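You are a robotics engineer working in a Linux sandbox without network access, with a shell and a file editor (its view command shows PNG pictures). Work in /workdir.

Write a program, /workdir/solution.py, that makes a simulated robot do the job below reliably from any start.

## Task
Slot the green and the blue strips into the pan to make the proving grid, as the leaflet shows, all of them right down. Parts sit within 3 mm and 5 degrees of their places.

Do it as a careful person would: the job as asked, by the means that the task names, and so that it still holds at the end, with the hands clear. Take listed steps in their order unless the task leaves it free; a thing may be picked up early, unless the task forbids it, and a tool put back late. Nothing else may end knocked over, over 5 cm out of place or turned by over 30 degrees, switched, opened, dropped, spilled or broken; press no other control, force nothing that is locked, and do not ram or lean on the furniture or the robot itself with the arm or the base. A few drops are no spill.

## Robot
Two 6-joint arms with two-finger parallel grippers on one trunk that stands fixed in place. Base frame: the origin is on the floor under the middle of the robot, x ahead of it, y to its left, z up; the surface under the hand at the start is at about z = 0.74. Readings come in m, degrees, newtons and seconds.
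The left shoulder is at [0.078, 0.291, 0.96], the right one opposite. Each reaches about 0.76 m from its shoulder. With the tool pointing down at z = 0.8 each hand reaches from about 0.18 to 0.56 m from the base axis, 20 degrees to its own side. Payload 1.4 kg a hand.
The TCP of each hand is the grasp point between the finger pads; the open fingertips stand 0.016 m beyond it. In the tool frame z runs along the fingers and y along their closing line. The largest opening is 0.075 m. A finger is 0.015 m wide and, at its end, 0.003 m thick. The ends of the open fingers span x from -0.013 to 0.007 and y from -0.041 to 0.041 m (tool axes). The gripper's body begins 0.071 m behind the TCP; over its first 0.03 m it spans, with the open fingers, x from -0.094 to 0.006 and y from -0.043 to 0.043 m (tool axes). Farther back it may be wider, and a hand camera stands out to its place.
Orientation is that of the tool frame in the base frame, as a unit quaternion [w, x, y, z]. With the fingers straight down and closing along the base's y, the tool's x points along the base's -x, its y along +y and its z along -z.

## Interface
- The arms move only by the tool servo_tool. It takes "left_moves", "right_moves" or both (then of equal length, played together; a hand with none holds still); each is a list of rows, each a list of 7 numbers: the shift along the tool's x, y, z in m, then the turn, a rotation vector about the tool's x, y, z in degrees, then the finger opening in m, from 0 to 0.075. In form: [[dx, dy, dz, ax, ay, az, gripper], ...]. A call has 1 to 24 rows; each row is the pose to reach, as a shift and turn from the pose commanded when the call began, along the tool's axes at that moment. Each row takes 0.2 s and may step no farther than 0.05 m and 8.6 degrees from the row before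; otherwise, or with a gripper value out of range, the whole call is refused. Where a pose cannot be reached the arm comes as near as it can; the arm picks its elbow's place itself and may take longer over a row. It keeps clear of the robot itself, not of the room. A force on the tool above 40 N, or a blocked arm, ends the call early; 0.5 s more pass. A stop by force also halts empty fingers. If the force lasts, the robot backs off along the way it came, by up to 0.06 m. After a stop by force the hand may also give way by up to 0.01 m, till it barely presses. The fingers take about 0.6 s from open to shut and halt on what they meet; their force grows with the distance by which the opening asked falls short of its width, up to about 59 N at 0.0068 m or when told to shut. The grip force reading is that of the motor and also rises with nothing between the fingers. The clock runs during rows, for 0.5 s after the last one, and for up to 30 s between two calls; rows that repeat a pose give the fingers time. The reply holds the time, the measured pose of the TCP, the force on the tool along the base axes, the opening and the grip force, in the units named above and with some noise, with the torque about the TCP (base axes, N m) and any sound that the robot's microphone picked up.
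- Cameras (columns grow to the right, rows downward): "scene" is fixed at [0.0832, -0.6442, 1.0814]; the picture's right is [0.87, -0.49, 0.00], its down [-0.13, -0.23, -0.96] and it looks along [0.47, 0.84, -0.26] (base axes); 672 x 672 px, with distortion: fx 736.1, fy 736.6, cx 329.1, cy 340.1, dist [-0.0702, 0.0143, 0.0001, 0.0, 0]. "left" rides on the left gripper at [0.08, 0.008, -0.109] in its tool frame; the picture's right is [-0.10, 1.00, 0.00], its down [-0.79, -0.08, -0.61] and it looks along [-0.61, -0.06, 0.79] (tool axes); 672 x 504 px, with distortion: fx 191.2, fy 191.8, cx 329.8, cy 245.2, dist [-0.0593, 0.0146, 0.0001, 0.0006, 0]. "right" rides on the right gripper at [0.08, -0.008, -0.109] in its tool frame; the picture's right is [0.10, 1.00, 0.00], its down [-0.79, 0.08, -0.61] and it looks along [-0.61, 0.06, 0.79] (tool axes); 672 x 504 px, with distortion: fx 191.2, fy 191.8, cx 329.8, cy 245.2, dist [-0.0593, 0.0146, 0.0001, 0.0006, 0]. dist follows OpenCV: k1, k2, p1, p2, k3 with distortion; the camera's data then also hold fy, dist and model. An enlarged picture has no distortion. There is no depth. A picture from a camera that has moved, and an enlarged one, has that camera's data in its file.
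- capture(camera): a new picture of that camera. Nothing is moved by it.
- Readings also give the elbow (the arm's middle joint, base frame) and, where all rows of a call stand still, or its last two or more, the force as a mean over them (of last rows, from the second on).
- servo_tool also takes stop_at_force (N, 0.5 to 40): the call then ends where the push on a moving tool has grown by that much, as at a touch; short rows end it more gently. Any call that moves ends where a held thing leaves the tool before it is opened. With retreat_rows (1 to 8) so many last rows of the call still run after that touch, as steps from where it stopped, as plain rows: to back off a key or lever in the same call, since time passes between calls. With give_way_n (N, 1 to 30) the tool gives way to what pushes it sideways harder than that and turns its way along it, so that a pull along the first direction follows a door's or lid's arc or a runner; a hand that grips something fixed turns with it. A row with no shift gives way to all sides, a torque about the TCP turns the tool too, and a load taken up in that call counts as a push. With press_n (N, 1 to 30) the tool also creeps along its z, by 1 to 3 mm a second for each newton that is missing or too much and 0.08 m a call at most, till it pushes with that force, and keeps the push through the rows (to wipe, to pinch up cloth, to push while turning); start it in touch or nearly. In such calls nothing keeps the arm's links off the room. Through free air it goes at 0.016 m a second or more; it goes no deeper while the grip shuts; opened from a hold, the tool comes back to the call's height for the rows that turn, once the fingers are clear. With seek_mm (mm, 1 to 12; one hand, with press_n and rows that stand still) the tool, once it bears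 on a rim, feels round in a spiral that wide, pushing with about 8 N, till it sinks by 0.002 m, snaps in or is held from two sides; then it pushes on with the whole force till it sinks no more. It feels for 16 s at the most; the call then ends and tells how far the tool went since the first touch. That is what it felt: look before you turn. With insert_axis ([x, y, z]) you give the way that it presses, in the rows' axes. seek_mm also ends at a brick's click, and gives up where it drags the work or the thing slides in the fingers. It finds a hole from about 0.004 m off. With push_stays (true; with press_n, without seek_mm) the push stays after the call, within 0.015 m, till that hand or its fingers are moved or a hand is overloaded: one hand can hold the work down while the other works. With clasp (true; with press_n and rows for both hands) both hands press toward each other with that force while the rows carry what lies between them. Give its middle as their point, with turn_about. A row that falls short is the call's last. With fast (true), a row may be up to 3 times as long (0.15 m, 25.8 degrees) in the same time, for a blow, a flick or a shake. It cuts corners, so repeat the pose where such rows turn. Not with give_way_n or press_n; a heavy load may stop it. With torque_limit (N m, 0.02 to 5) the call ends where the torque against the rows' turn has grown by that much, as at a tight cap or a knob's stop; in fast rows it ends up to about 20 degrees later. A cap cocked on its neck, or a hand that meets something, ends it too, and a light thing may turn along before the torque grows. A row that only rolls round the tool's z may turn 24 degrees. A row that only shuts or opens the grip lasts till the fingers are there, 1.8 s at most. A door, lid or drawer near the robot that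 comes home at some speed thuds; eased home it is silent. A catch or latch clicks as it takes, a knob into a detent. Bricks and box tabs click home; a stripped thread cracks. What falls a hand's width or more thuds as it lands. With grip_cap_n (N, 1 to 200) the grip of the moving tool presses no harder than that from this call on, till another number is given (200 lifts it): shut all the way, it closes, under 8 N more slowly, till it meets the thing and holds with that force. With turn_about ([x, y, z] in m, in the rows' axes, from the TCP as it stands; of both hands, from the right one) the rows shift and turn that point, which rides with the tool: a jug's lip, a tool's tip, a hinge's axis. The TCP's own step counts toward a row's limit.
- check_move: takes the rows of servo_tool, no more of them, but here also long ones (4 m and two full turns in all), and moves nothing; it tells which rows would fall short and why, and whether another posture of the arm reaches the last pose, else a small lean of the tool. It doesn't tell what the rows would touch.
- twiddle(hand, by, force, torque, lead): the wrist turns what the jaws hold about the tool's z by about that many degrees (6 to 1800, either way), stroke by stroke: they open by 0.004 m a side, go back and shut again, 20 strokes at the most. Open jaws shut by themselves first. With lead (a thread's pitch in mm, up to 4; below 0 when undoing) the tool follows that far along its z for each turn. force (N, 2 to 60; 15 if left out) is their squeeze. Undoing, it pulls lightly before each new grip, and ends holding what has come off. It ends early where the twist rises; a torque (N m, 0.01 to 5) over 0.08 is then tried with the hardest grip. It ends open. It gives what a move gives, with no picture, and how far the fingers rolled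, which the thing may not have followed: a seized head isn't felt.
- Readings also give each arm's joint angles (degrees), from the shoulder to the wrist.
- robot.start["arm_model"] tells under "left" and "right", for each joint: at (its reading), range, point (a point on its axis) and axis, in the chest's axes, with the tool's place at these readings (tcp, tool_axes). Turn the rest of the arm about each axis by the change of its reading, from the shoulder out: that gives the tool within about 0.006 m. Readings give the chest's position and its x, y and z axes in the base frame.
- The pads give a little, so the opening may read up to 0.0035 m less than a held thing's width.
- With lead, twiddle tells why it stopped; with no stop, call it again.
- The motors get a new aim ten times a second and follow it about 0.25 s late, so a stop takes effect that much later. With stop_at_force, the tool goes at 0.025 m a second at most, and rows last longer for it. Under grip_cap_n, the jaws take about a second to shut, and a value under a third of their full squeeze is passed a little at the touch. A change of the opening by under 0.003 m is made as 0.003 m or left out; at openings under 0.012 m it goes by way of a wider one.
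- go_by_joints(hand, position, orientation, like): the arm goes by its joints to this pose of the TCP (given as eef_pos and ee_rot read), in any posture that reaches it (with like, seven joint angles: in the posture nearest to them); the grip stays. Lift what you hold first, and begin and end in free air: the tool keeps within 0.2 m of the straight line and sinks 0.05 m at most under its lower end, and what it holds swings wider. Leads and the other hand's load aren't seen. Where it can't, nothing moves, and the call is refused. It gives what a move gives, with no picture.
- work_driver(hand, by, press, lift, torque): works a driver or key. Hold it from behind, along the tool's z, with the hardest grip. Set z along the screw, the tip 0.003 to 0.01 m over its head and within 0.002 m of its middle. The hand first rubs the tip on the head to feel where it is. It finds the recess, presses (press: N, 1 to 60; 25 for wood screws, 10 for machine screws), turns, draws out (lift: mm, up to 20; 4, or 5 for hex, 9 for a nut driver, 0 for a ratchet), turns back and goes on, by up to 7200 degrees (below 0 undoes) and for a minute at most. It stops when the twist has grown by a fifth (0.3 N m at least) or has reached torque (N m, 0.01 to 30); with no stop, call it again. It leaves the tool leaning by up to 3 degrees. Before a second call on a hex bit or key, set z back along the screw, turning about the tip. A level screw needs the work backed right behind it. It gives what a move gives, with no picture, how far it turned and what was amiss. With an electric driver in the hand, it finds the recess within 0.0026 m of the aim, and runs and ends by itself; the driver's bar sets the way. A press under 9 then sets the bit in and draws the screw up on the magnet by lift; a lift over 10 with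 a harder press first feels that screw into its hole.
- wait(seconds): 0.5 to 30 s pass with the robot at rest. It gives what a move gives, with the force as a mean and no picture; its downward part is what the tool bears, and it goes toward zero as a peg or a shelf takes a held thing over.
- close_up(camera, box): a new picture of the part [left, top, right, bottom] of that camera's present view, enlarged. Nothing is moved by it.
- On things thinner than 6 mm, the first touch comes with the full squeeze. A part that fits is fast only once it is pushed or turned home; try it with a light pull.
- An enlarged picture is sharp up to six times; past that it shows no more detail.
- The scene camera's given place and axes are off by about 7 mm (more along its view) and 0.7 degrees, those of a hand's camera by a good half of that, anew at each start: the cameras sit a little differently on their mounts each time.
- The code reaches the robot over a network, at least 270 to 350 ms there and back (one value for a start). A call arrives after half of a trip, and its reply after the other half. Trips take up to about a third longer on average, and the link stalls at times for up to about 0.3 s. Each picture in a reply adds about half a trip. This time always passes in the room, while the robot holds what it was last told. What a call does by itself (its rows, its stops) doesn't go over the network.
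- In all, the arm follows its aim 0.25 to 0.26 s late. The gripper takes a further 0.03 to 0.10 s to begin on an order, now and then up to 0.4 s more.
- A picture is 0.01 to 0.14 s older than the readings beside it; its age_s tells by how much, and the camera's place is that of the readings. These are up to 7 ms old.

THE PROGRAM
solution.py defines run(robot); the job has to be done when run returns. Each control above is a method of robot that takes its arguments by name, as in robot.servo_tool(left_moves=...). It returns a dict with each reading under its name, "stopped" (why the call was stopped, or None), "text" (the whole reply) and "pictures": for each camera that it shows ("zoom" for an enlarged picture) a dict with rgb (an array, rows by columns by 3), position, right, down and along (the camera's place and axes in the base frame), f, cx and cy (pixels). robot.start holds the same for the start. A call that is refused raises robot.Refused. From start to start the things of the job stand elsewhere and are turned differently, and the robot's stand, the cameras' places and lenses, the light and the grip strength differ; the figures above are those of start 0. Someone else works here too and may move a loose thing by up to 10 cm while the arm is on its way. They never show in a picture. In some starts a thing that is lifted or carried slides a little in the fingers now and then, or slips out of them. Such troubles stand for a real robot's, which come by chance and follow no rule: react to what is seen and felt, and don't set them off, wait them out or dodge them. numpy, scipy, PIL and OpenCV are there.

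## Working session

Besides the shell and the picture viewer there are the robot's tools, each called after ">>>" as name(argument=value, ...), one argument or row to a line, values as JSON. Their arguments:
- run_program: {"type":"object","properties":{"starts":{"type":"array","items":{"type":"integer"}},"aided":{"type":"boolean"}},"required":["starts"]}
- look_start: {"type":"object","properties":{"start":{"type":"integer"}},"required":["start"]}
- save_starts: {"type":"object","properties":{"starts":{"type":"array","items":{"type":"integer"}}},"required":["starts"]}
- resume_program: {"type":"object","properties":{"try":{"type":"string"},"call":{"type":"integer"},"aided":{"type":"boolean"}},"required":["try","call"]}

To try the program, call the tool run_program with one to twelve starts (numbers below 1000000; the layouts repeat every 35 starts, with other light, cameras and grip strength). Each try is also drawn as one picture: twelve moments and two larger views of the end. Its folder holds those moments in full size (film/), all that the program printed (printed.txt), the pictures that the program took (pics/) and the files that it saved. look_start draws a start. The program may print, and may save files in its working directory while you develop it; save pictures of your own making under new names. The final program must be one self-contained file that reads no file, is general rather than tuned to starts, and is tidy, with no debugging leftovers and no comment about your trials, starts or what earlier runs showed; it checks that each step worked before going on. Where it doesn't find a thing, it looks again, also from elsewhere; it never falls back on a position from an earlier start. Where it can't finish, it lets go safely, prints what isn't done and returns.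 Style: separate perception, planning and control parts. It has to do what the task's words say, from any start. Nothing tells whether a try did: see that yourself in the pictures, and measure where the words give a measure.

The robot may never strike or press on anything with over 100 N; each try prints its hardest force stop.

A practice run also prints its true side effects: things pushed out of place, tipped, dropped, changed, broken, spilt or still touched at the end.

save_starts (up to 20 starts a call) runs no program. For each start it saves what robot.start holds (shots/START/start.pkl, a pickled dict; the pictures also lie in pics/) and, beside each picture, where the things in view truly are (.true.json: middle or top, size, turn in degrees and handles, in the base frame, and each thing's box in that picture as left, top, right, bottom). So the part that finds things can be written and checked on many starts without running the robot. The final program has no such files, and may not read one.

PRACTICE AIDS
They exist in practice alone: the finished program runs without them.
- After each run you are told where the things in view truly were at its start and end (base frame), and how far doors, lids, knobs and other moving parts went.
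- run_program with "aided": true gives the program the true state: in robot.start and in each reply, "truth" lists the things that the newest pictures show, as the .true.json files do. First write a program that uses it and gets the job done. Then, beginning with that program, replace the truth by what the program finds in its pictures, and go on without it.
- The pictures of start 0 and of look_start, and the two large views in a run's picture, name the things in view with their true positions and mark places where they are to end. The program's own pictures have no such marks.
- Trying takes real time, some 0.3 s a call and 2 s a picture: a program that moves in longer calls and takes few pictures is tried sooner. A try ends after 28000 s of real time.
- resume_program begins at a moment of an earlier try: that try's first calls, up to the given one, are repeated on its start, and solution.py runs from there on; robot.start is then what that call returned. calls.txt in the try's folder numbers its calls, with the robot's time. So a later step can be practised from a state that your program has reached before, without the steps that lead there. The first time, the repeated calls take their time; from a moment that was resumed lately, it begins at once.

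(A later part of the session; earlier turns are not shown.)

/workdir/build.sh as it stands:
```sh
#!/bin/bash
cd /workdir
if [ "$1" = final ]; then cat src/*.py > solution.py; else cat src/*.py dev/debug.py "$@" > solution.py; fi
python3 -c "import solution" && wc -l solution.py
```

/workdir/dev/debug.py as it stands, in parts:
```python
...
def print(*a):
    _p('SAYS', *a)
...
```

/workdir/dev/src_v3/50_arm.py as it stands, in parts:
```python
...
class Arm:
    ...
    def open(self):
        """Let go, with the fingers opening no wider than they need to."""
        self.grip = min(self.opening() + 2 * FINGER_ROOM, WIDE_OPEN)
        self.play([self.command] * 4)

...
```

```bash
cd /workdir && cat src/70_task.py
```

```text
# ======================================================================================
# The job
# ======================================================================================

ROUNDS = 16


class Job:
    """One hand works while the other one's camera watches from the side."""

    def __init__(self, robot):
        self.arms = [Arm(robot, hand) for hand in HANDS]
        self.scene = Scene(robot, self.arms)
        self.setbacks = (Trouble, robot.Refused)
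        self.posted = None
        self.failed_grasps, self.pressed_again = [], set()

    def other(self, arm):
        return self.arms[arm is self.arms[0]]

    def worker(self, colour):
        """The hand that holds a strip of this colour, else the one on whose side they stand."""
        held = self.scene.held()
        if held and held.kind == colour:
            return held.holder
        return self.arms[int(sum(strip.pose[1, 3] - 0.05 for strip in self.scene.loose(colour)) < 0)]

    def next_seat(self, arm, colour):
        """The empty slot farthest from the watching arm, so that seated strips do not hide the next one."""
        shoulder = self.other(arm).kinematics.pivots[0]
        seats = [facing(seat(self.scene.pan.pose, colour, slot), arm) for slot in self.scene.empty_slots(colour)]
        return max(seats, key=lambda place: np.linalg.norm(place[:3, 3] - shoulder))

    def park(self, *arms):
        """Lift the hands and take each to its own side."""
        self.posted = None
        for arm in arms:
            if arm.pose()[2, 3] < TABLE_Z + 0.1:
                arm.rise(TABLE_Z + 0.12 - arm.pose()[2, 3])
            arm.swing(hand_pose(0.33, 0.3 * arm.side, TABLE_Z + 0.19, tilt=5 * DEG))

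    def check_hands(self):
        """Note a strip that has left its hand, and let go of anything that is gripped by mistake."""
        strip = self.scene.held()
        if strip and not strip.holder.holds_something():
            self.scene.strips.remove(strip)
        for arm in self.arms:
            if arm.holds_something() and not (strip and strip.holder is arm):
                arm.open()

    def look_round(self, arm, first, wanted):
        """Views with their sightings of the pan, from as many lookouts as it takes to get the wanted number."""
        scene, sightings, tips = self.scene, {}, []
        arm.grip = WIDE_OPEN
        for index in range(first, first + len(LOOKOUTS)):
            arm.settle(lookout(arm, index, scene.pan))
            view = scene.picture(arm)
            pose = scene.find_pan(view)
            if pose is not None:
                scene.pan = Body("pan", pose)
                sightings[view] = Sighting(arm, arm.angles(), arm.read_pose(), inverse(pose) @ view.pose)
            if not arm.mount_known:
                fingers = apply(arm.pose(), box_corners((0, -0.05, -0.02), (0.012, 0.05, 0.025)))
                tips.append(scene.picture(arm, fingers))
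                mount = camera_mount(tips, arm.mount, arm.opening()) if len(tips) >= 3 else None
                if mount is not None:
                    arm.mount, arm.mount_known = mount, True
            if len(sightings) >= wanted and arm.mount_known:
                break
        self.park(arm)
        if len(sightings) < wanted:
            raise Trouble(f"the {arm.hand} hand does not find the pan")
        return sightings

    def survey(self, first):
        """Find the pan and the strips. The first hand looks once more at the end, in case the pan has moved."""
        self.check_hands()
        for arm in self.arms:
            arm.fixes.clear()
        self.park(*self.arms)
        free, sightings = [arm for arm in self.arms if not arm.holds_something()], {}
        for arm in free:
            sightings |= self.look_round(arm, first, 3)
        sightings |= self.look_round(free[0], first + 3, 1)
        self.scene.take_stock(self.scene.reconcile(sightings))

    def bring_pan_near(self):
        """Pull the pan closer as long as some of its slots are hard to reach."""
        scene = self.scene
        for _ in range(3):
            workers = {colour: self.worker(colour) for colour in SLOTS if scene.empty_slots(colour)}
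            if pan_slack(scene.pan.pose, workers) > LEAST_SLACK:
                return
            free = [arm for arm in self.arms if not arm.holds_something()]
            plan = plan_haul(scene.pan.pose, free, workers, scene.loose() + scene.racks)
            if plan is None:
                return
            arm, opening, start, end = plan
            self.park(*self.arms)
            arm.grip = opening
            for height in (CARRY_HEIGHT, 0.045):
                arm.settle(shift(z=height) @ start)
                scene.sight_pan(arm)
            arm.ease(start, step=3 * MM)
            arm.haul(start, end)
            arm.move(arm.pose() @ shift(-0.005, 0, -0.01), end @ shift(-0.01, 0, -CARRY_HEIGHT))
            scene.pan.pose = shift(*(end - start)[:3, 3]) @ scene.pan.pose
            self.survey(0)

    def post_watcher(self, worker, colour):
        """Have the other hand where it can watch the worker put in strips of a colour."""
        scene, watcher = self.scene, self.other(worker)
        if self.posted != (watcher, colour):
            post = plan_post(watcher, scene.lenses[watcher], worker, scene.pan, colour, scene.empty_slots(colour))
            if post is None:
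                raise Trouble("there is no place from which to watch")
            self.park(*self.arms)
            watcher.grip = 0.0
            watcher.settle(post)
            self.posted = watcher, colour

    def take(self, arm, strip, place, hold):
        """Line the open fingers up with a strip that is at a place, go in and shut them on it."""
        tool, near, ready, above = (place @ backed_off(hold, distance) for distance in (0, 0.03, 0.04, CARRY_HEIGHT))
        self.failed_grasps.append(tool)
        arm.grip = grip_width(hold) + 2 * FINGER_ROOM
        arm.swing(shift(z=max(TABLE_Z + 0.1 - above[2, 3], 0)) @ above)
        for _ in range(3):
            arm.settle(ready)
            self.scene.sight_strip(arm, strip)
            if np.abs(offset(ready, arm.pose())[:3]).max() < 6 * MM:
                break
        push = unit((tool - near)[:3, 3]) * (3 if by_edges(hold) else 1.2)
        arm.ease(near, arm.bearing(tool, push, tool[:3, 3]), step=4 * MM)
        if not arm.shut_on(grip_width(hold)):
            arm.open()
            arm.move(above)
            raise Trouble(f"the {arm.hand} hand did not get hold of a {strip.kind} strip")
        self.failed_grasps.pop()
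        strip.holder, strip.in_tool = arm, inverse(hold @ from_twist(offset(tool, arm.pose()) * [1, 0, 1, 0, 1, 0]))

    def pick(self, colour):
        """Lift a loose strip: one that has fallen first, else the one next to the pan."""
        scene, worker = self.scene, self.worker(colour)
        on_pan = [strip for strip in scene.loose(colour) if pan_clearance(scene.pan.pose, [strip]) < -5 * MM]
        if not on_pan:
            self.bring_pan_near()
        if all(map(scene.in_rack, scene.loose(colour))):
            arms = [worker]
            self.post_watcher(worker, colour)
        else:
            arms = [worker, self.other(worker)]
            self.park(*arms)
        seats = {arm: self.next_seat(arm, colour) for arm in arms}
        strips = sorted(scene.loose(colour), key=lambda s: (scene.in_rack(s), abs((s.pose - scene.pan.pose)[1, 3])))
        plan = plan_pick(on_pan or strips, seats, scene.bodies() + scene.racks, self.failed_grasps)
        if plan is None:
            raise Trouble(f"no {colour} strip is within sight and reach")
        self.take(*plan)
        arm, strip, place, hold = plan
        drawn = place @ backed_off(hold, 0.02)
        arm.ease(drawn, strength=0.7, step=4 * MM)
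        lowest = apply(drawn @ strip.in_tool, strip.shape.corners)[:, 2].min()
        arm.move(shift(z=max(TABLE_Z + CARRY_HEIGHT + SLOT_FLOOR - lowest, 0)) @ drawn, step=0.015)

    def hand_over(self, strip):
        """Pass a strip to the other hand, which takes it a quarter turn nearer to its top edge."""
        scene, giver, taker = self.scene, strip.holder, self.other(strip.holder)
        self.park(*self.arms)
        if by_edges(inverse(strip.in_tool)):
            holds = [best_grasp(taker, strip.kind, [self.next_seat(taker, strip.kind)])[0]]
            scene.follow_hand()
            if not scene.measure(strip, [scene.picture(giver, strip.corners())], [(spread(3, [2, 1, 4]), 12)]):
                raise Trouble(f"the {giver.hand} hand does not see its strip")
        else:
            holds = [edge_grasp(x, side, 0, 4) for x in EDGE_PLACES[strip.kind][:2] for side in (-1, 1)]
        plan = plan_handover(giver, taker, strip, holds)
        if plan is None:
            raise Trouble("the strip cannot be passed to the other hand")
        offer, strip.in_tool, hold = plan
        giver.swing(offer)
        giver.settle(offer)
        scene.follow_hand()
        self.take(taker, strip, strip.pose, hold)
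        giver.open()
        giver.move(offer @ shift(z=-0.04), step=0.01)
        self.park(giver, taker)

    def watch(self, arm, strip, place):
        """Measure a strip with both cameras; returns its pose relative to its seat."""
        self.scene.follow_hand()
        views = [self.scene.sight_pan(hand, strip) for hand in (self.other(arm), arm)]
        self.scene.follow_hand()
        if not self.scene.measure(strip, views, STRIP_DOUBTS):
            raise Trouble(f"the {strip.kind} strip is not in sight")
        return inverse(place) @ strip.pose

    def insert(self, arm, strip, place):
        """Line a held strip up over its seat and work both ends into their slots, starting anew if it catches."""
        colour = strip.kind
        hover, steps = way_in(colour)

        def goal(stage):
            pose = place @ shift(y=aside) @ stage.pose(colour, end)
            force = place[:3, :3] @ (end * stage.lean, 0, -stage.press)
            return arm.bearing(pose @ inverse(strip.in_tool), force, pose[:3, 3])

        aside, end = 0.0, 1
        arm.move(goal(Stage(CARRY_HEIGHT / MM, CARRY_HEIGHT / MM)))
        arm.settle(goal(Stage(hover.high_end + 5, hover.high_end + 5)))
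        self.watch(arm, strip, place)
        if not from_the_top(inverse(strip.in_tool)):
            raise Trouble(f"the {colour} strip is upside down")
        for end in (1, 1, -1, -1, 1, -1):
            for _ in range(3):
                arm.settle(goal(hover))
                seen = self.watch(arm, strip, place)
                error = end_errors(colour, inverse(shift(y=aside) @ hover.pose(colour, end)) @ seen)
                if np.all(np.abs(error) < np.array([2, 1.1, 3]) * MM):
                    break
            for stages, heights in steps:
                arm.ease(*map(goal, stages))
                ends = end_errors(colour, self.watch(arm, strip, place))[::-end]
                if np.any(ends[:, 2] > np.array(heights) * MM):
                    break
            else:
                return
            aside = np.clip(aside - 0.3 * ends[0, 1], -1.5 * MM, 1.5 * MM)
            arm.ease(goal(hover), step=3 * MM)
        raise Trouble(f"the {colour} strip does not go in")

    def press_home(self, arm, strip, place):
        """Push a strip down in its slots, let go and see that it stays right down."""
        arm.ease(*(arm.bearing(place @ inverse(strip.in_tool), (0, 0, -force), place[:3, 3]) for force in (4, 1)))
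        tool = arm.pose()
        arm.open()
        strip.holder, strip.pose = None, tool @ strip.in_tool
        arm.move(shift(z=CARRY_HEIGHT) @ tool, step=0.01)
        self.watch(arm, strip, place)
        strip.slot = self.scene.slot_of(strip)
        if strip.slot is None:
            raise Trouble(f"the {strip.kind} strip is not right down")

    def press_again(self):
        """Push down a strip that stands high in its slots, once for each slot; true if there was one."""
        for strip in self.scene.loose("green") + self.scene.loose("blue"):
            colour, slot = strip.kind, self.scene.slot_of(strip, PARTLY_DOWN)
            if slot in self.scene.empty_slots(colour) and (colour, slot) not in self.pressed_again:
                self.pressed_again.add((colour, slot))
                self.set_down()
                arm = self.worker(colour)
                self.post_watcher(arm, colour)
                place = facing(seat(self.scene.pan.pose, colour, slot), arm)
                self.take(arm, strip, facing(righted(strip.pose), arm), best_grasp(arm, colour, [place])[0])
                self.press_home(arm, strip, place)
                return True
        return False

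    def fill(self, colour):
        """Put one more strip of a colour into the pan."""
        if self.scene.held() is None:
            self.pick(colour)
        strip = self.scene.held()
        for _ in range(2):
            if not from_the_top(inverse(strip.in_tool)):
                self.hand_over(strip)
        arm = strip.holder
        if best_grasp(arm, colour, [self.next_seat(arm, colour)])[1] < LEAST_SLACK:
            self.bring_pan_near()
        place = self.next_seat(arm, colour)
        self.post_watcher(arm, colour)
        self.insert(arm, strip, place)
        self.press_home(arm, strip, place)

    def set_down(self):
        """Put a held strip on a free part of the table."""
        self.check_hands()
        self.park(*self.arms)
        strip = self.scene.held()
        if strip:
            arm = strip.holder
            tool = plan_set_down(arm, strip, self.scene.bodies())
            arm.swing(shift(z=CARRY_HEIGHT) @ tool)
            arm.ease(arm.bearing(tool, (0, 0, -3), tool[:3, 3]), step=4 * MM)
            arm.open()
            self.scene.strips.remove(strip)
            self.park(arm)

    def assemble(self):
        """Fill the empty slots, the green ones first. Returns early when a new look is called for."""
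        scene, held = self.scene, self.scene.held()
        due = next(filter(scene.empty_slots, SLOTS))
        if self.press_again():
            return
        if held and (held.setbacks > 1 or held.kind != due):
            self.set_down()
            return
        if due == "green" and scene.seated("blue"):
            raise Trouble("a green strip is not seen under the blue ones")
        for colour in SLOTS:
            while scene.empty_slots(colour):
                self.fill(colour)

    def do(self):
        """Look and work by turns until a look shows the finished grid."""
        for count in range(ROUNDS):
            try:
                self.survey(first=2 * count)
                if not any(map(self.scene.empty_slots, SLOTS)):
                    return
                self.assemble()
            except self.setbacks as setback:
                print(f"Looking again: {setback}")
                if self.scene.held():
                    self.scene.held().setbacks += 1
        with contextlib.suppress(*self.setbacks):
            self.set_down()
        for colour in SLOTS:
            if self.scene.empty_slots(colour):
                print(f"Not done: {len(self.scene.empty_slots(colour))} {colour} strip(s) not right down in the pan")


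def run(robot):
    Job(robot).do()
```

```bash
cd /workdir && ./build.sh final && grep -n -i -E "truth|open\(['\"]|imwrite|pickle|debug|np\.save|np\.load" solution.py; python3 -m pyflakes solution.py 2>/dev/null; md5sum solution.py; cp solution.py dev/final_v3.py
```

```text
1702 solution.py
15420360f54e75f571ec6cc698417af9  solution.py
```

>>> run_program(
  starts=[105,106,107,108,109,110,111,112,113,114,115,116],
)

```text
start 105: the program ran to its end; ended at 716 s after 307 calls; force stops 0; side effects: none; picture: runs/027_start105/film.png
truly, at the start (base frame, m): slotted pan middle [0.436, 0.055, 0.754], turned -9.0 degrees; long green strip middle [0.49, 0.21, 0.764], turned 0.0 degrees; long green strip middle [0.49, 0.246, 0.764], turned 0.0 degrees; long green strip middle [0.49, 0.282, 0.764], turned 0.0 degrees; short blue strip middle [0.49, -0.11, 0.764], turned 0.0 degrees; short blue strip middle [0.49, -0.146, 0.764], turned 0.0 degrees; short blue strip middle [0.49, -0.182, 0.764], turned 0.0 degrees; short blue strip middle [0.49, -0.218, 0.764], turned 0.0 degrees; small crock middle [0.535, -0.42, 0.812], turned 180.0 degrees
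truly, at the end (base frame, m): slotted pan middle [0.436, 0.055, 0.754], turned -9.0 degrees; long green strip middle [0.442, 0.096, 0.767], turned -9.0 degrees; long green strip middle [0.436, 0.055, 0.767], turned -9.0 degrees; long green strip middle [0.43, 0.014, 0.767], turned -8.0 degrees; short blue strip middle [0.498, 0.046, 0.767], turned 81.0 degrees; short blue strip middle [0.456, 0.052, 0.767], turned 81.0 degrees; short blue strip middle [0.415, 0.058, 0.767], turned 81.0 degrees; short blue strip middle [0.373, 0.064, 0.767], turned 81.0 degrees; small crock middle [0.535, -0.42, 0.812], turned 180.0 degrees; red knob middle [0.51, 0.425, 0.755], turned -90.0 degrees; brass screw cap middle [0.455, 0.495, 0.747], turned -90.0 degrees; plunger middle [0.565, 0.495, 0.794], turned -90.0 degrees; press stand middle [0.515, 0.62, 0.781], turned -90.0 degrees

start 106: the program ran to its end; ended at 922 s after 378 calls; force stops 0; side effects: none; picture: runs/027_start106/film.png
truly, at the start (base frame, m): slotted pan middle [0.513, 0.043, 0.754], turned 78.0 degrees; long green strip middle [0.49, 0.21, 0.764], turned 0.0 degrees; long green strip middle [0.49, 0.246, 0.764], turned 0.0 degrees; long green strip middle [0.49, 0.282, 0.764], turned 0.0 degrees; short blue strip middle [0.49, -0.11, 0.764], turned 0.0 degrees; short blue strip middle [0.49, -0.146, 0.764], turned 0.0 degrees; short blue strip middle [0.49, -0.182, 0.764], turned 0.0 degrees; short blue strip middle [0.49, -0.218, 0.764], turned 0.0 degrees; small crock middle [0.535, -0.42, 0.812], turned 180.0 degrees; brass screw cap middle [0.455, 0.495, 0.747], turned -90.0 degrees; red knob middle [0.51, 0.425, 0.755], turned -90.0 degrees; press stand middle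 [0.515, 0.62, 0.781], turned -90.0 degrees; plunger middle [0.565, 0.495, 0.794], turned -90.0 degrees; brass noodle die middle [0.455, 0.745, 0.745], turned -90.0 degrees
truly, at the end (base frame, m): slotted pan middle [0.358, 0.065, 0.754], turned 77.0 degrees; long green strip middle [0.399, 0.056, 0.767], turned -103.0 degrees; long green strip middle [0.358, 0.065, 0.767], turned -103.0 degrees; long green strip middle [0.317, 0.074, 0.767], turned -103.0 degrees; short blue strip middle [0.344, 0.004, 0.767], turned -13.0 degrees; short blue strip middle [0.354, 0.045, 0.767], turned -13.0 degrees; short blue strip middle [0.363, 0.086, 0.767], turned -13.0 degrees; short blue strip middle [0.372, 0.126, 0.767], turned -13.0 degrees; small crock middle [0.535, -0.42, 0.812], turned 180.0 degrees; red knob middle [0.51, 0.425, 0.755], turned -90.0 degrees; brass screw cap middle [0.455, 0.495, 0.747], turned -90.0 degrees; plunger middle [0.565, 0.495, 0.794], turned -90.0 degrees; press stand middle [0.515, 0.62, 0.781], turned -90.0 degrees

start 107: the program ran to its end; ended at 745 s after 313 calls; force stops 0; side effects: none; picture: runs/027_start107/film.png
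truly, at the start (base frame, m): slotted pan middle [0.374, 0.05, 0.754], turned 167.0 degrees; long green strip middle [0.49, 0.21, 0.764], turned 0.0 degrees; long green strip middle [0.49, 0.246, 0.764], turned 0.0 degrees; long green strip middle [0.49, 0.282, 0.764], turned 0.0 degrees; short blue strip middle [0.49, -0.11, 0.764], turned 0.0 degrees; short blue strip middle [0.49, -0.146, 0.764], turned 0.0 degrees; short blue strip middle [0.49, -0.182, 0.764], turned 0.0 degrees; short blue strip middle [0.49, -0.218, 0.764], turned 0.0 degrees; small crock middle [0.535, -0.42, 0.812], turned 180.0 degrees; red knob middle [0.51, 0.425, 0.755], turned -90.0 degrees; brass screw cap middle [0.455, 0.495, 0.747], turned -90.0 degrees; plunger middle [0.565, 0.495, 0.794], turned -90.0 degrees
truly, at the end (base frame, m): slotted pan middle [0.374, 0.051, 0.754], turned 167.0 degrees; long green strip middle [0.383, 0.091, 0.767], turned -13.0 degrees; long green strip middle [0.374, 0.05, 0.767], turned -13.0 degrees; long green strip middle [0.364, 0.01, 0.767], turned -13.0 degrees; short blue strip middle [0.435, 0.036, 0.767], turned 77.0 degrees; short blue strip middle [0.394, 0.046, 0.767], turned 77.0 degrees; short blue strip middle [0.353, 0.055, 0.767], turned 77.0 degrees; short blue strip middle [0.312, 0.065, 0.767], turned 77.0 degrees; small crock middle [0.535, -0.42, 0.812], turned 180.0 degrees; red knob middle [0.51, 0.425, 0.755], turned -90.0 degrees; brass screw cap middle [0.455, 0.495, 0.747], turned -90.0 degrees; plunger middle [0.565, 0.495, 0.794], turned -90.0 degrees; press stand middle [0.515, 0.62, 0.781], turned -90.0 degrees

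start 108: the program ran to its end; ended at 1141 s after 456 calls; force stops 0; side effects: none; picture: runs/027_start108/film.png
truly, at the start (base frame, m): slotted pan middle [0.577, 0.057, 0.754], turned -100.0 degrees; long green strip middle [0.54, 0.21, 0.764], turned 0.0 degrees; long green strip middle [0.54, 0.246, 0.764], turned 0.0 degrees; long green strip middle [0.54, 0.282, 0.764], turned 0.0 degrees; short blue strip middle [0.54, -0.11, 0.764], turned 0.0 degrees; short blue strip middle [0.54, -0.146, 0.764], turned 0.0 degrees; short blue strip middle [0.54, -0.182, 0.764], turned 0.0 degrees; short blue strip middle [0.54, -0.218, 0.764], turned 0.0 degrees; brass screw cap middle [0.505, 0.495, 0.747], turned -90.0 degrees; small crock middle [0.585, -0.42, 0.812], turned 180.0 degrees; red knob middle [0.56, 0.425, 0.755], turned -90.0 degrees; press stand middle [0.565, 0.62, 0.781], turned -90.0 degrees; plunger middle [0.615, 0.495, 0.794], turned -90.0 degrees
truly, at the end (base frame, m): slotted pan middle [0.369, 0.01, 0.754], turned -101.0 degrees; long green strip middle [0.41, 0.002, 0.767], turned -101.0 degrees; long green strip middle [0.369, 0.01, 0.767], turned -100.0 degrees; long green strip middle [0.328, 0.017, 0.767], turned -101.0 degrees; short blue strip middle [0.357, -0.052, 0.767], turned -10.0 degrees; short blue strip middle [0.365, -0.01, 0.767], turned -10.0 degrees; short blue strip middle [0.373, 0.031, 0.767], turned -10.0 degrees; short blue strip middle [0.381, 0.072, 0.767], turned -10.0 degrees; small crock middle [0.585, -0.42, 0.812], turned 180.0 degrees; red knob middle [0.56, 0.425, 0.755], turned -90.0 degrees; brass screw cap middle [0.505, 0.495, 0.747], turned -90.0 degrees; plunger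 middle [0.615, 0.495, 0.794], turned -90.0 degrees; press stand middle [0.565, 0.62, 0.781], turned -90.0 degrees
Looking again: the right hand was stopped: stopped in row 4 (right hand): the held thing left the tool; the commanded pose is now the measured one

start 109: the program ran to its end; ended at 865 s after 356 calls; force stops 0; side effects: none; picture: runs/027_start109/film.png
truly, at the start (base frame, m): slotted pan middle [0.495, 0.065, 0.754], turned -179.0 degrees; long green strip middle [0.49, 0.21, 0.764], turned 0.0 degrees; long green strip middle [0.49, 0.246, 0.764], turned 0.0 degrees; long green strip middle [0.49, 0.282, 0.764], turned 0.0 degrees; short blue strip middle [0.49, -0.11, 0.764], turned 0.0 degrees; short blue strip middle [0.49, -0.146, 0.764], turned 0.0 degrees; short blue strip middle [0.49, -0.182, 0.764], turned 0.0 degrees; short blue strip middle [0.49, -0.218, 0.764], turned 0.0 degrees; brass screw cap middle [0.455, 0.495, 0.747], turned -90.0 degrees; small crock middle [0.535, -0.42, 0.812], turned 180.0 degrees; red knob middle [0.51, 0.425, 0.755], turned -90.0 degrees; press stand middle [0.515, 0.62, 0.781], turned -90.0 degrees; plunger middle [0.565, 0.495, 0.794], turned -90.0 degrees; brass noodle die middle [0.455, 0.745, 0.745], turned -90.0 degrees
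truly, at the end (base frame, m): slotted pan middle [0.394, 0.065, 0.754], turned -179.0 degrees; long green strip middle [0.394, 0.107, 0.767], turned 1.0 degrees; long green strip middle [0.394, 0.065, 0.767], turned 1.0 degrees; long green strip middle [0.395, 0.023, 0.767], turned 1.0 degrees; short blue strip middle [0.457, 0.066, 0.767], turned 91.0 degrees; short blue strip middle [0.415, 0.065, 0.767], turned 91.0 degrees; short blue strip middle [0.373, 0.064, 0.767], turned 91.0 degrees; short blue strip middle [0.332, 0.063, 0.767], turned 91.0 degrees; small crock middle [0.535, -0.42, 0.812], turned 180.0 degrees; red knob middle [0.51, 0.425, 0.755], turned -90.0 degrees; brass screw cap middle [0.455, 0.495, 0.747], turned -90.0 degrees; plunger middle [0.565, 0.495, 0.794], turned -90.0 degrees; press stand middle [0.515, 0.62, 0.781], turned -90.0 degrees

start 110: the program ran to its end; ended at 757 s after 303 calls; force stops 0; side effects: none; picture: runs/027_start110/film.png
truly, at the start (base frame, m): slotted pan middle [0.437, 0.065, 0.754], turned 169.0 degrees; long green strip middle [0.49, 0.21, 0.764], turned 0.0 degrees; long green strip middle [0.49, 0.246, 0.764], turned 0.0 degrees; long green strip middle [0.49, 0.282, 0.764], turned 0.0 degrees; short blue strip middle [0.49, -0.11, 0.764], turned 0.0 degrees; short blue strip middle [0.49, -0.146, 0.764], turned 0.0 degrees; short blue strip middle [0.49, -0.182, 0.764], turned 0.0 degrees; short blue strip middle [0.49, -0.218, 0.764], turned 0.0 degrees; brass screw cap middle [0.455, 0.495, 0.747], turned -90.0 degrees; small crock middle [0.535, -0.42, 0.812], turned 180.0 degrees; red knob middle [0.51, 0.425, 0.755], turned -90.0 degrees; press stand middle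 [0.515, 0.62, 0.781], turned -90.0 degrees; plunger middle [0.565, 0.495, 0.794], turned -90.0 degrees; brass noodle die middle [0.455, 0.745, 0.745], turned -90.0 degrees
truly, at the end (base frame, m): slotted pan middle [0.437, 0.065, 0.754], turned 169.0 degrees; long green strip middle [0.445, 0.106, 0.767], turned -11.0 degrees; long green strip middle [0.437, 0.065, 0.767], turned -11.0 degrees; long green strip middle [0.429, 0.024, 0.767], turned -11.0 degrees; short blue strip middle [0.499, 0.053, 0.767], turned 79.0 degrees; short blue strip middle [0.457, 0.061, 0.767], turned 79.0 degrees; short blue strip middle [0.416, 0.069, 0.767], turned 79.0 degrees; short blue strip middle [0.375, 0.077, 0.767], turned 79.0 degrees; small crock middle [0.535, -0.42, 0.812], turned 180.0 degrees; red knob middle [0.51, 0.425, 0.755], turned -90.0 degrees; brass screw cap middle [0.455, 0.495, 0.747], turned -90.0 degrees; plunger middle [0.565, 0.495, 0.794], turned -90.0 degrees; press stand middle [0.515, 0.62, 0.781], turned -90.0 degrees

start 111: the program ran to its end; ended at 904 s after 364 calls; force stops 0; side effects: none; picture: runs/027_start111/film.png
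truly, at the start (base frame, m): slotted pan middle [0.496, 0.051, 0.754], turned -81.0 degrees; long green strip middle [0.49, 0.21, 0.764], turned 0.0 degrees; long green strip middle [0.49, 0.246, 0.764], turned 0.0 degrees; long green strip middle [0.49, 0.282, 0.764], turned 0.0 degrees; short blue strip middle [0.49, -0.11, 0.764], turned 0.0 degrees; short blue strip middle [0.49, -0.146, 0.764], turned 0.0 degrees; short blue strip middle [0.49, -0.182, 0.764], turned 0.0 degrees; short blue strip middle [0.49, -0.218, 0.764], turned 0.0 degrees; small crock middle [0.535, -0.42, 0.812], turned 180.0 degrees; red knob middle [0.51, 0.425, 0.755], turned -90.0 degrees
truly, at the end (base frame, m): slotted pan middle [0.396, 0.038, 0.754], turned -80.0 degrees; long green strip middle [0.438, 0.045, 0.767], turned -80.0 degrees; long green strip middle [0.397, 0.038, 0.767], turned -80.0 degrees; long green strip middle [0.355, 0.031, 0.767], turned -80.0 degrees; short blue strip middle [0.407, -0.024, 0.767], turned 10.0 degrees; short blue strip middle [0.4, 0.018, 0.767], turned 10.0 degrees; short blue strip middle [0.393, 0.059, 0.767], turned 10.0 degrees; short blue strip middle [0.386, 0.1, 0.767], turned 10.0 degrees; small crock middle [0.535, -0.42, 0.812], turned 180.0 degrees; red knob middle [0.51, 0.425, 0.755], turned -90.0 degrees; brass screw cap middle [0.455, 0.495, 0.747], turned -90.0 degrees; plunger middle [0.565, 0.495, 0.794], turned -90.0 degrees; press stand middle [0.515, 0.62, 0.781], turned -90.0 degrees

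start 112: the program ran to its end; ended at 835 s after 352 calls; force stops 0; side effects: none; picture: runs/027_start112/film.png
truly, at the start (base frame, m): slotted pan middle [0.489, 0.066, 0.754], turned -15.0 degrees; long green strip middle [0.49, 0.21, 0.764], turned 0.0 degrees; long green strip middle [0.49, 0.246, 0.764], turned 0.0 degrees; long green strip middle [0.49, 0.282, 0.764], turned 0.0 degrees; short blue strip middle [0.49, -0.11, 0.764], turned 0.0 degrees; short blue strip middle [0.49, -0.146, 0.764], turned 0.0 degrees; short blue strip middle [0.49, -0.182, 0.764], turned 0.0 degrees; short blue strip middle [0.49, -0.218, 0.764], turned 0.0 degrees; small crock middle [0.535, -0.42, 0.812], turned 180.0 degrees; red knob middle [0.51, 0.425, 0.755], turned -90.0 degrees
truly, at the end (base frame, m): slotted pan middle [0.432, 0.074, 0.754], turned -15.0 degrees; long green strip middle [0.443, 0.115, 0.767], turned -15.0 degrees; long green strip middle [0.432, 0.074, 0.767], turned -15.0 degrees; long green strip middle [0.422, 0.034, 0.767], turned -14.0 degrees; short blue strip middle [0.493, 0.058, 0.767], turned 76.0 degrees; short blue strip middle [0.452, 0.069, 0.767], turned 76.0 degrees; short blue strip middle [0.411, 0.079, 0.767], turned 76.0 degrees; short blue strip middle [0.371, 0.09, 0.767], turned 76.0 degrees; small crock middle [0.535, -0.42, 0.812], turned 180.0 degrees; red knob middle [0.51, 0.425, 0.755], turned -90.0 degrees; brass screw cap middle [0.455, 0.495, 0.747], turned -90.0 degrees; plunger middle [0.565, 0.495, 0.794], turned -90.0 degrees; press stand middle [0.515, 0.62, 0.781], turned -90.0 degrees

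start 113: the program ran to its end; ended at 852 s after 348 calls; force stops 0; side effects: none; picture: runs/027_start113/film.png
truly, at the start (base frame, m): slotted pan middle [0.458, 0.071, 0.754], turned -89.0 degrees; long green strip middle [0.49, 0.21, 0.764], turned 0.0 degrees; long green strip middle [0.49, 0.246, 0.764], turned 0.0 degrees; long green strip middle [0.49, 0.282, 0.764], turned 0.0 degrees; short blue strip middle [0.49, -0.11, 0.764], turned 0.0 degrees; short blue strip middle [0.49, -0.146, 0.764], turned 0.0 degrees; short blue strip middle [0.49, -0.182, 0.764], turned 0.0 degrees; short blue strip middle [0.49, -0.218, 0.764], turned 0.0 degrees; brass screw cap middle [0.455, 0.495, 0.747], turned -90.0 degrees; red knob middle [0.51, 0.425, 0.755], turned -90.0 degrees; small crock middle [0.535, -0.42, 0.812], turned 180.0 degrees; press stand middle [0.515, 0.62, 0.781], turned -90.0 degrees; plunger middle [0.565, 0.495, 0.794], turned -90.0 degrees; brass noodle die middle [0.455, 0.745, 0.745], turned -90.0 degrees
truly, at the end (base frame, m): slotted pan middle [0.36, 0.059, 0.754], turned -89.0 degrees; long green strip middle [0.402, 0.059, 0.767], turned -89.0 degrees; long green strip middle [0.36, 0.059, 0.767], turned -89.0 degrees; long green strip middle [0.318, 0.058, 0.767], turned -89.0 degrees; short blue strip middle [0.362, -0.004, 0.767], turned 1.0 degrees; short blue strip middle [0.361, 0.038, 0.767], turned 1.0 degrees; short blue strip middle [0.36, 0.08, 0.767], turned 1.0 degrees; short blue strip middle [0.359, 0.122, 0.767], turned 1.0 degrees; small crock middle [0.535, -0.42, 0.812], turned 180.0 degrees; red knob middle [0.51, 0.425, 0.755], turned -90.0 degrees; brass screw cap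 middle [0.455, 0.495, 0.747], turned -90.0 degrees; plunger middle [0.565, 0.495, 0.794], turned -90.0 degrees; press stand middle [0.515, 0.62, 0.781], turned -90.0 degrees

start 114: the program ran to its end; ended at 967 s after 393 calls; force stops 0; side effects: none; picture: runs/027_start114/film.png
truly, at the start (base frame, m): slotted pan middle [0.451, 0.041, 0.754], turned -99.0 degrees; long green strip middle [0.49, 0.21, 0.764], turned 0.0 degrees; long green strip middle [0.49, 0.246, 0.764], turned 0.0 degrees; long green strip middle [0.49, 0.282, 0.764], turned 0.0 degrees; short blue strip middle [0.49, -0.11, 0.764], turned 0.0 degrees; short blue strip middle [0.49, -0.146, 0.764], turned 0.0 degrees; short blue strip middle [0.49, -0.182, 0.764], turned 0.0 degrees; short blue strip middle [0.49, -0.218, 0.764], turned 0.0 degrees; small crock middle [0.535, -0.42, 0.812], turned 180.0 degrees; red knob middle [0.51, 0.425, 0.755], turned -90.0 degrees; brass screw cap middle [0.455, 0.495, 0.747], turned -90.0 degrees; plunger middle [0.565, 0.495, 0.794], turned -90.0 degrees
truly, at the end (base frame, m): slotted pan middle [0.345, 0.063, 0.754], turned -99.0 degrees; long green strip middle [0.386, 0.056, 0.767], turned -99.0 degrees; long green strip middle [0.345, 0.062, 0.767], turned -99.0 degrees; long green strip middle [0.303, 0.069, 0.767], turned -99.0 degrees; short blue strip middle [0.335, 0.001, 0.767], turned -9.0 degrees; short blue strip middle [0.341, 0.042, 0.767], turned -9.0 degrees; short blue strip middle [0.348, 0.084, 0.767], turned -9.0 degrees; short blue strip middle [0.355, 0.125, 0.767], turned -9.0 degrees; small crock middle [0.535, -0.42, 0.812], turned 180.0 degrees; red knob middle [0.51, 0.425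, 0.755], turned -90.0 degrees; brass screw cap middle [0.455, 0.495, 0.747], turned -90.0 degrees; plunger middle [0.565, 0.495, 0.794], turned -90.0 degrees; press stand middle [0.515, 0.62, 0.781], turned -90.0 degrees
Looking again: the pan is not where it was

start 115: the program ran to its end; ended at 862 s after 351 calls; force stops 0; side effects: none; picture: runs/027_start115/film.png
truly, at the start (base frame, m): slotted pan middle [0.468, 0.055, 0.754], turned -95.0 degrees; long green strip middle [0.49, 0.21, 0.764], turned 0.0 degrees; long green strip middle [0.49, 0.246, 0.764], turned 0.0 degrees; long green strip middle [0.49, 0.282, 0.764], turned 0.0 degrees; short blue strip middle [0.49, -0.11, 0.764], turned 0.0 degrees; short blue strip middle [0.49, -0.146, 0.764], turned 0.0 degrees; short blue strip middle [0.49, -0.182, 0.764], turned 0.0 degrees; short blue strip middle [0.49, -0.218, 0.764], turned 0.0 degrees; small crock middle [0.535, -0.42, 0.812], turned -180.0 degrees; red knob middle [0.51, 0.425, 0.755], turned -90.0 degrees; brass screw cap middle [0.455, 0.495, 0.747], turned -90.0 degrees
truly, at the end (base frame, m): slotted pan middle [0.37, 0.059, 0.754], turned -94.0 degrees; long green strip middle [0.412, 0.056, 0.767], turned -94.0 degrees; long green strip middle [0.37, 0.059, 0.767], turned -94.0 degrees; long green strip middle [0.328, 0.062, 0.767], turned -94.0 degrees; short blue strip middle [0.365, -0.004, 0.767], turned -4.0 degrees; short blue strip middle [0.368, 0.038, 0.767], turned -4.0 degrees; short blue strip middle [0.372, 0.08, 0.767], turned -4.0 degrees; short blue strip middle [0.375, 0.122, 0.767], turned -4.0 degrees; small crock middle [0.535, -0.42, 0.812], turned -180.0 degrees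; red knob middle [0.51, 0.425, 0.755], turned -90.0 degrees; brass screw cap middle [0.455, 0.495, 0.747], turned -90.0 degrees; plunger middle [0.565, 0.495, 0.794], turned -90.0 degrees; press stand middle [0.515, 0.62, 0.781], turned -90.0 degrees

start 116: the program ran to its end; ended at 921 s after 361 calls; force stops 0; side effects: none; picture: runs/027_start116/film.png
truly, at the start (base frame, m): slotted pan middle [0.48, 0.064, 0.754], turned -88.0 degrees; long green strip middle [0.49, 0.21, 0.764], turned 0.0 degrees; long green strip middle [0.49, 0.246, 0.764], turned 0.0 degrees; long green strip middle [0.49, 0.282, 0.764], turned 0.0 degrees; short blue strip middle [0.49, -0.11, 0.764], turned 0.0 degrees; short blue strip middle [0.49, -0.146, 0.764], turned 0.0 degrees; short blue strip middle [0.49, -0.182, 0.764], turned 0.0 degrees; short blue strip middle [0.49, -0.218, 0.764], turned 0.0 degrees; brass screw cap middle [0.455, 0.495, 0.747], turned -90.0 degrees; small crock middle [0.535, -0.42, 0.812], turned -180.0 degrees; red knob middle [0.51, 0.425, 0.755], turned -90.0 degrees; press stand middle [0.515, 0.62, 0.781], turned -90.0 degrees; plunger middle [0.565, 0.495, 0.794], turned -90.0 degrees; brass noodle die middle [0.455, 0.745, 0.745], turned -90.0 degrees
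truly, at the end (base frame, m): slotted pan middle [0.377, 0.062, 0.754], turned -88.0 degrees; long green strip middle [0.419, 0.063, 0.767], turned -88.0 degrees; long green strip middle [0.377, 0.061, 0.767], turned -88.0 degrees; long green strip middle [0.335, 0.06, 0.767], turned -88.0 degrees; short blue strip middle [0.379, -0.001, 0.767], turned 2.0 degrees; short blue strip middle [0.377, 0.041, 0.767], turned 2.0 degrees; short blue strip middle [0.376, 0.083, 0.767], turned 2.0 degrees; short blue strip middle [0.375, 0.125, 0.767], turned 2.0 degrees; small crock middle [0.535, -0.42, 0.812], turned -180.0 degrees; red knob middle [0.51, 0.425, 0.755], turned -90.0 degrees; brass screw cap middle [0.455, 0.495, 0.747], turned -90.0 degrees; plunger middle [0.565, 0.495, 0.794], turned -90.0 degrees; press stand middle [0.515, 0.62, 0.781], turned -90.0 degrees
```

View /workdir/runs/027_start108/film.png

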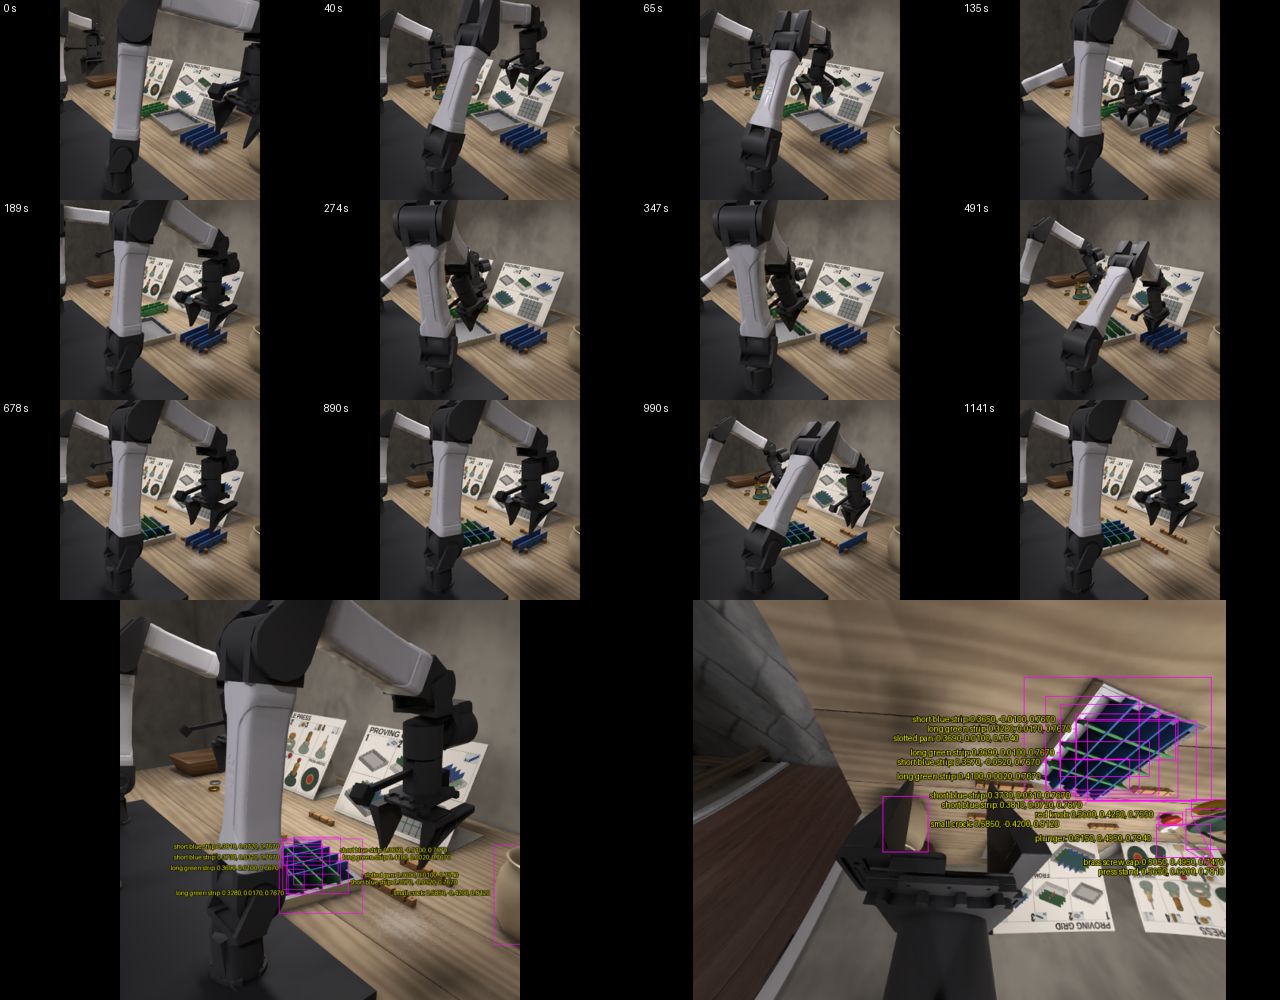

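```bash
cd /workdir && ls runs/027_start108 && for r in runs/027_*; do echo "$r: $(cat $r/printed.txt | tr '\n' '|')"; done
```

```text
calls.txt
film
film.png
pics
printed.txt
solution.py
runs/027_start105: 
runs/027_start106: 
runs/027_start107: 
runs/027_start108: Looking again: the right hand was stopped: stopped in row 4 (right hand): the held thing left the tool; the commanded pose is now the measured one|
runs/027_start109: 
runs/027_start110: 
runs/027_start111: 
runs/027_start112: 
runs/027_start113: 
runs/027_start114: Looking again: the pan is not where it was|
runs/027_start115: 
runs/027_start116: 
```

```bash
cd /workdir && cat > dev/measure.py <<'EOF'
import sys, numpy as np
# each line: start | pan x y yaw | 3 green x y z yaw | 4 blue x y z yaw   (mm, degrees; from the run's reply)
for line in open(sys.argv[1]):
    v = list(map(float, line.split()))
    if not v: continue
    start, (px, py, a), s = int(v[0]), v[1:4], np.array(v[4:]).reshape(7, 4)
    c, n = np.cos(np.radians(a)), np.sin(np.radians(a))
    loc = (s[:, :2] - (px, py)) @ np.array([[c, -n], [n, c]])
    g, b = loc[:3][np.argsort(loc[:3, 1])], loc[3:][np.argsort(loc[3:, 0])]
    err = np.r_[np.linalg.norm(g - [(0, -42), (0, 0), (0, 42)], axis=1), np.linalg.norm(b - [(-63, 0), (-21, 0), (21, 0), (63, 0)], axis=1)]
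    ang = np.abs((s[:, 3] - a - np.r_[0, 0, 0, 90, 90, 90, 90] + 90) % 180 - 90)
    print(start, f"worst xy {err.max():.1f} mm, z off {np.abs(s[:,2]-767).max():.0f} mm, turn {ang.max():.0f} deg")
EOF
cat > dev/m027.txt <<'EOF'
105 436 55 -9 442 96 767 -9 436 55 767 -9 430 14 767 -8 498 46 767 81 456 52 767 81 415 58 767 81 373 64 767 81
106 358 65 77 399 56 767 -103 358 65 767 -103 317 74 767 -103 344 4 767 -13 354 45 767 -13 363 86 767 -13 372 126 767 -13
107 374 51 167 383 91 767 -13 374 50 767 -13 364 10 767 -13 435 36 767 77 394 46 767 77 353 55 767 77 312 65 767 77
108 369 10 -101 410 2 767 -101 369 10 767 -100 328 17 767 -101 357 -52 767 -10 365 -10 767 -10 373 31 767 -10 381 72 767 -10
109 394 65 -179 394 107 767 1 394 65 767 1 395 23 767 1 457 66 767 91 415 65 767 91 373 64 767 91 332 63 767 91
110 437 65 169 445 106 767 -11 437 65 767 -11 429 24 767 -11 499 53 767 79 457 61 767 79 416 69 767 79 375 77 767 79
111 396 38 -80 438 45 767 -80 397 38 767 -80 355 31 767 -80 407 -24 767 10 400 18 767 10 393 59 767 10 386 100 767 10
112 432 74 -15 443 115 767 -15 432 74 767 -15 422 34 767 -14 493 58 767 76 452 69 767 76 411 79 767 76 371 90 767 76
113 360 59 -89 402 59 767 -89 360 59 767 -89 318 58 767 -89 362 -4 767 1 361 38 767 1 360 80 767 1 359 122 767 1
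114 345 63 -99 386 56 767 -99 345 62 767 -99 303 69 767 -99 335 1 767 -9 341 42 767 -9 348 84 767 -9 355 125 767 -9
115 370 59 -94 412 56 767 -94 370 59 767 -94 328 62 767 -94 365 -4 767 -4 368 38 767 -4 372 80 767 -4 375 122 767 -4
116 377 62 -88 419 63 767 -88 377 61 767 -88 335 60 767 -88 379 -1 767 2 377 41 767 2 376 83 767 2 375 125 767 2
EOF
python3 dev/measure.py dev/m027.txt
```

```text
105 worst xy 1.2 mm, z off 0 mm, turn 1 deg
106 worst xy 0.9 mm, z off 0 mm, turn 0 deg
107 worst xy 1.0 mm, z off 0 mm, turn 0 deg
108 worst xy 1.0 mm, z off 0 mm, turn 1 deg
109 worst xy 1.3 mm, z off 0 mm, turn 0 deg
110 worst xy 0.6 mm, z off 0 mm, turn 0 deg
111 worst xy 1.0 mm, z off 0 mm, turn 0 deg
112 worst xy 1.0 mm, z off 0 mm, turn 1 deg
113 worst xy 0.9 mm, z off 0 mm, turn 0 deg
114 worst xy 1.0 mm, z off 0 mm, turn 0 deg
115 worst xy 0.6 mm, z off 0 mm, turn 0 deg
116 worst xy 1.0 mm, z off 0 mm, turn 0 deg
```

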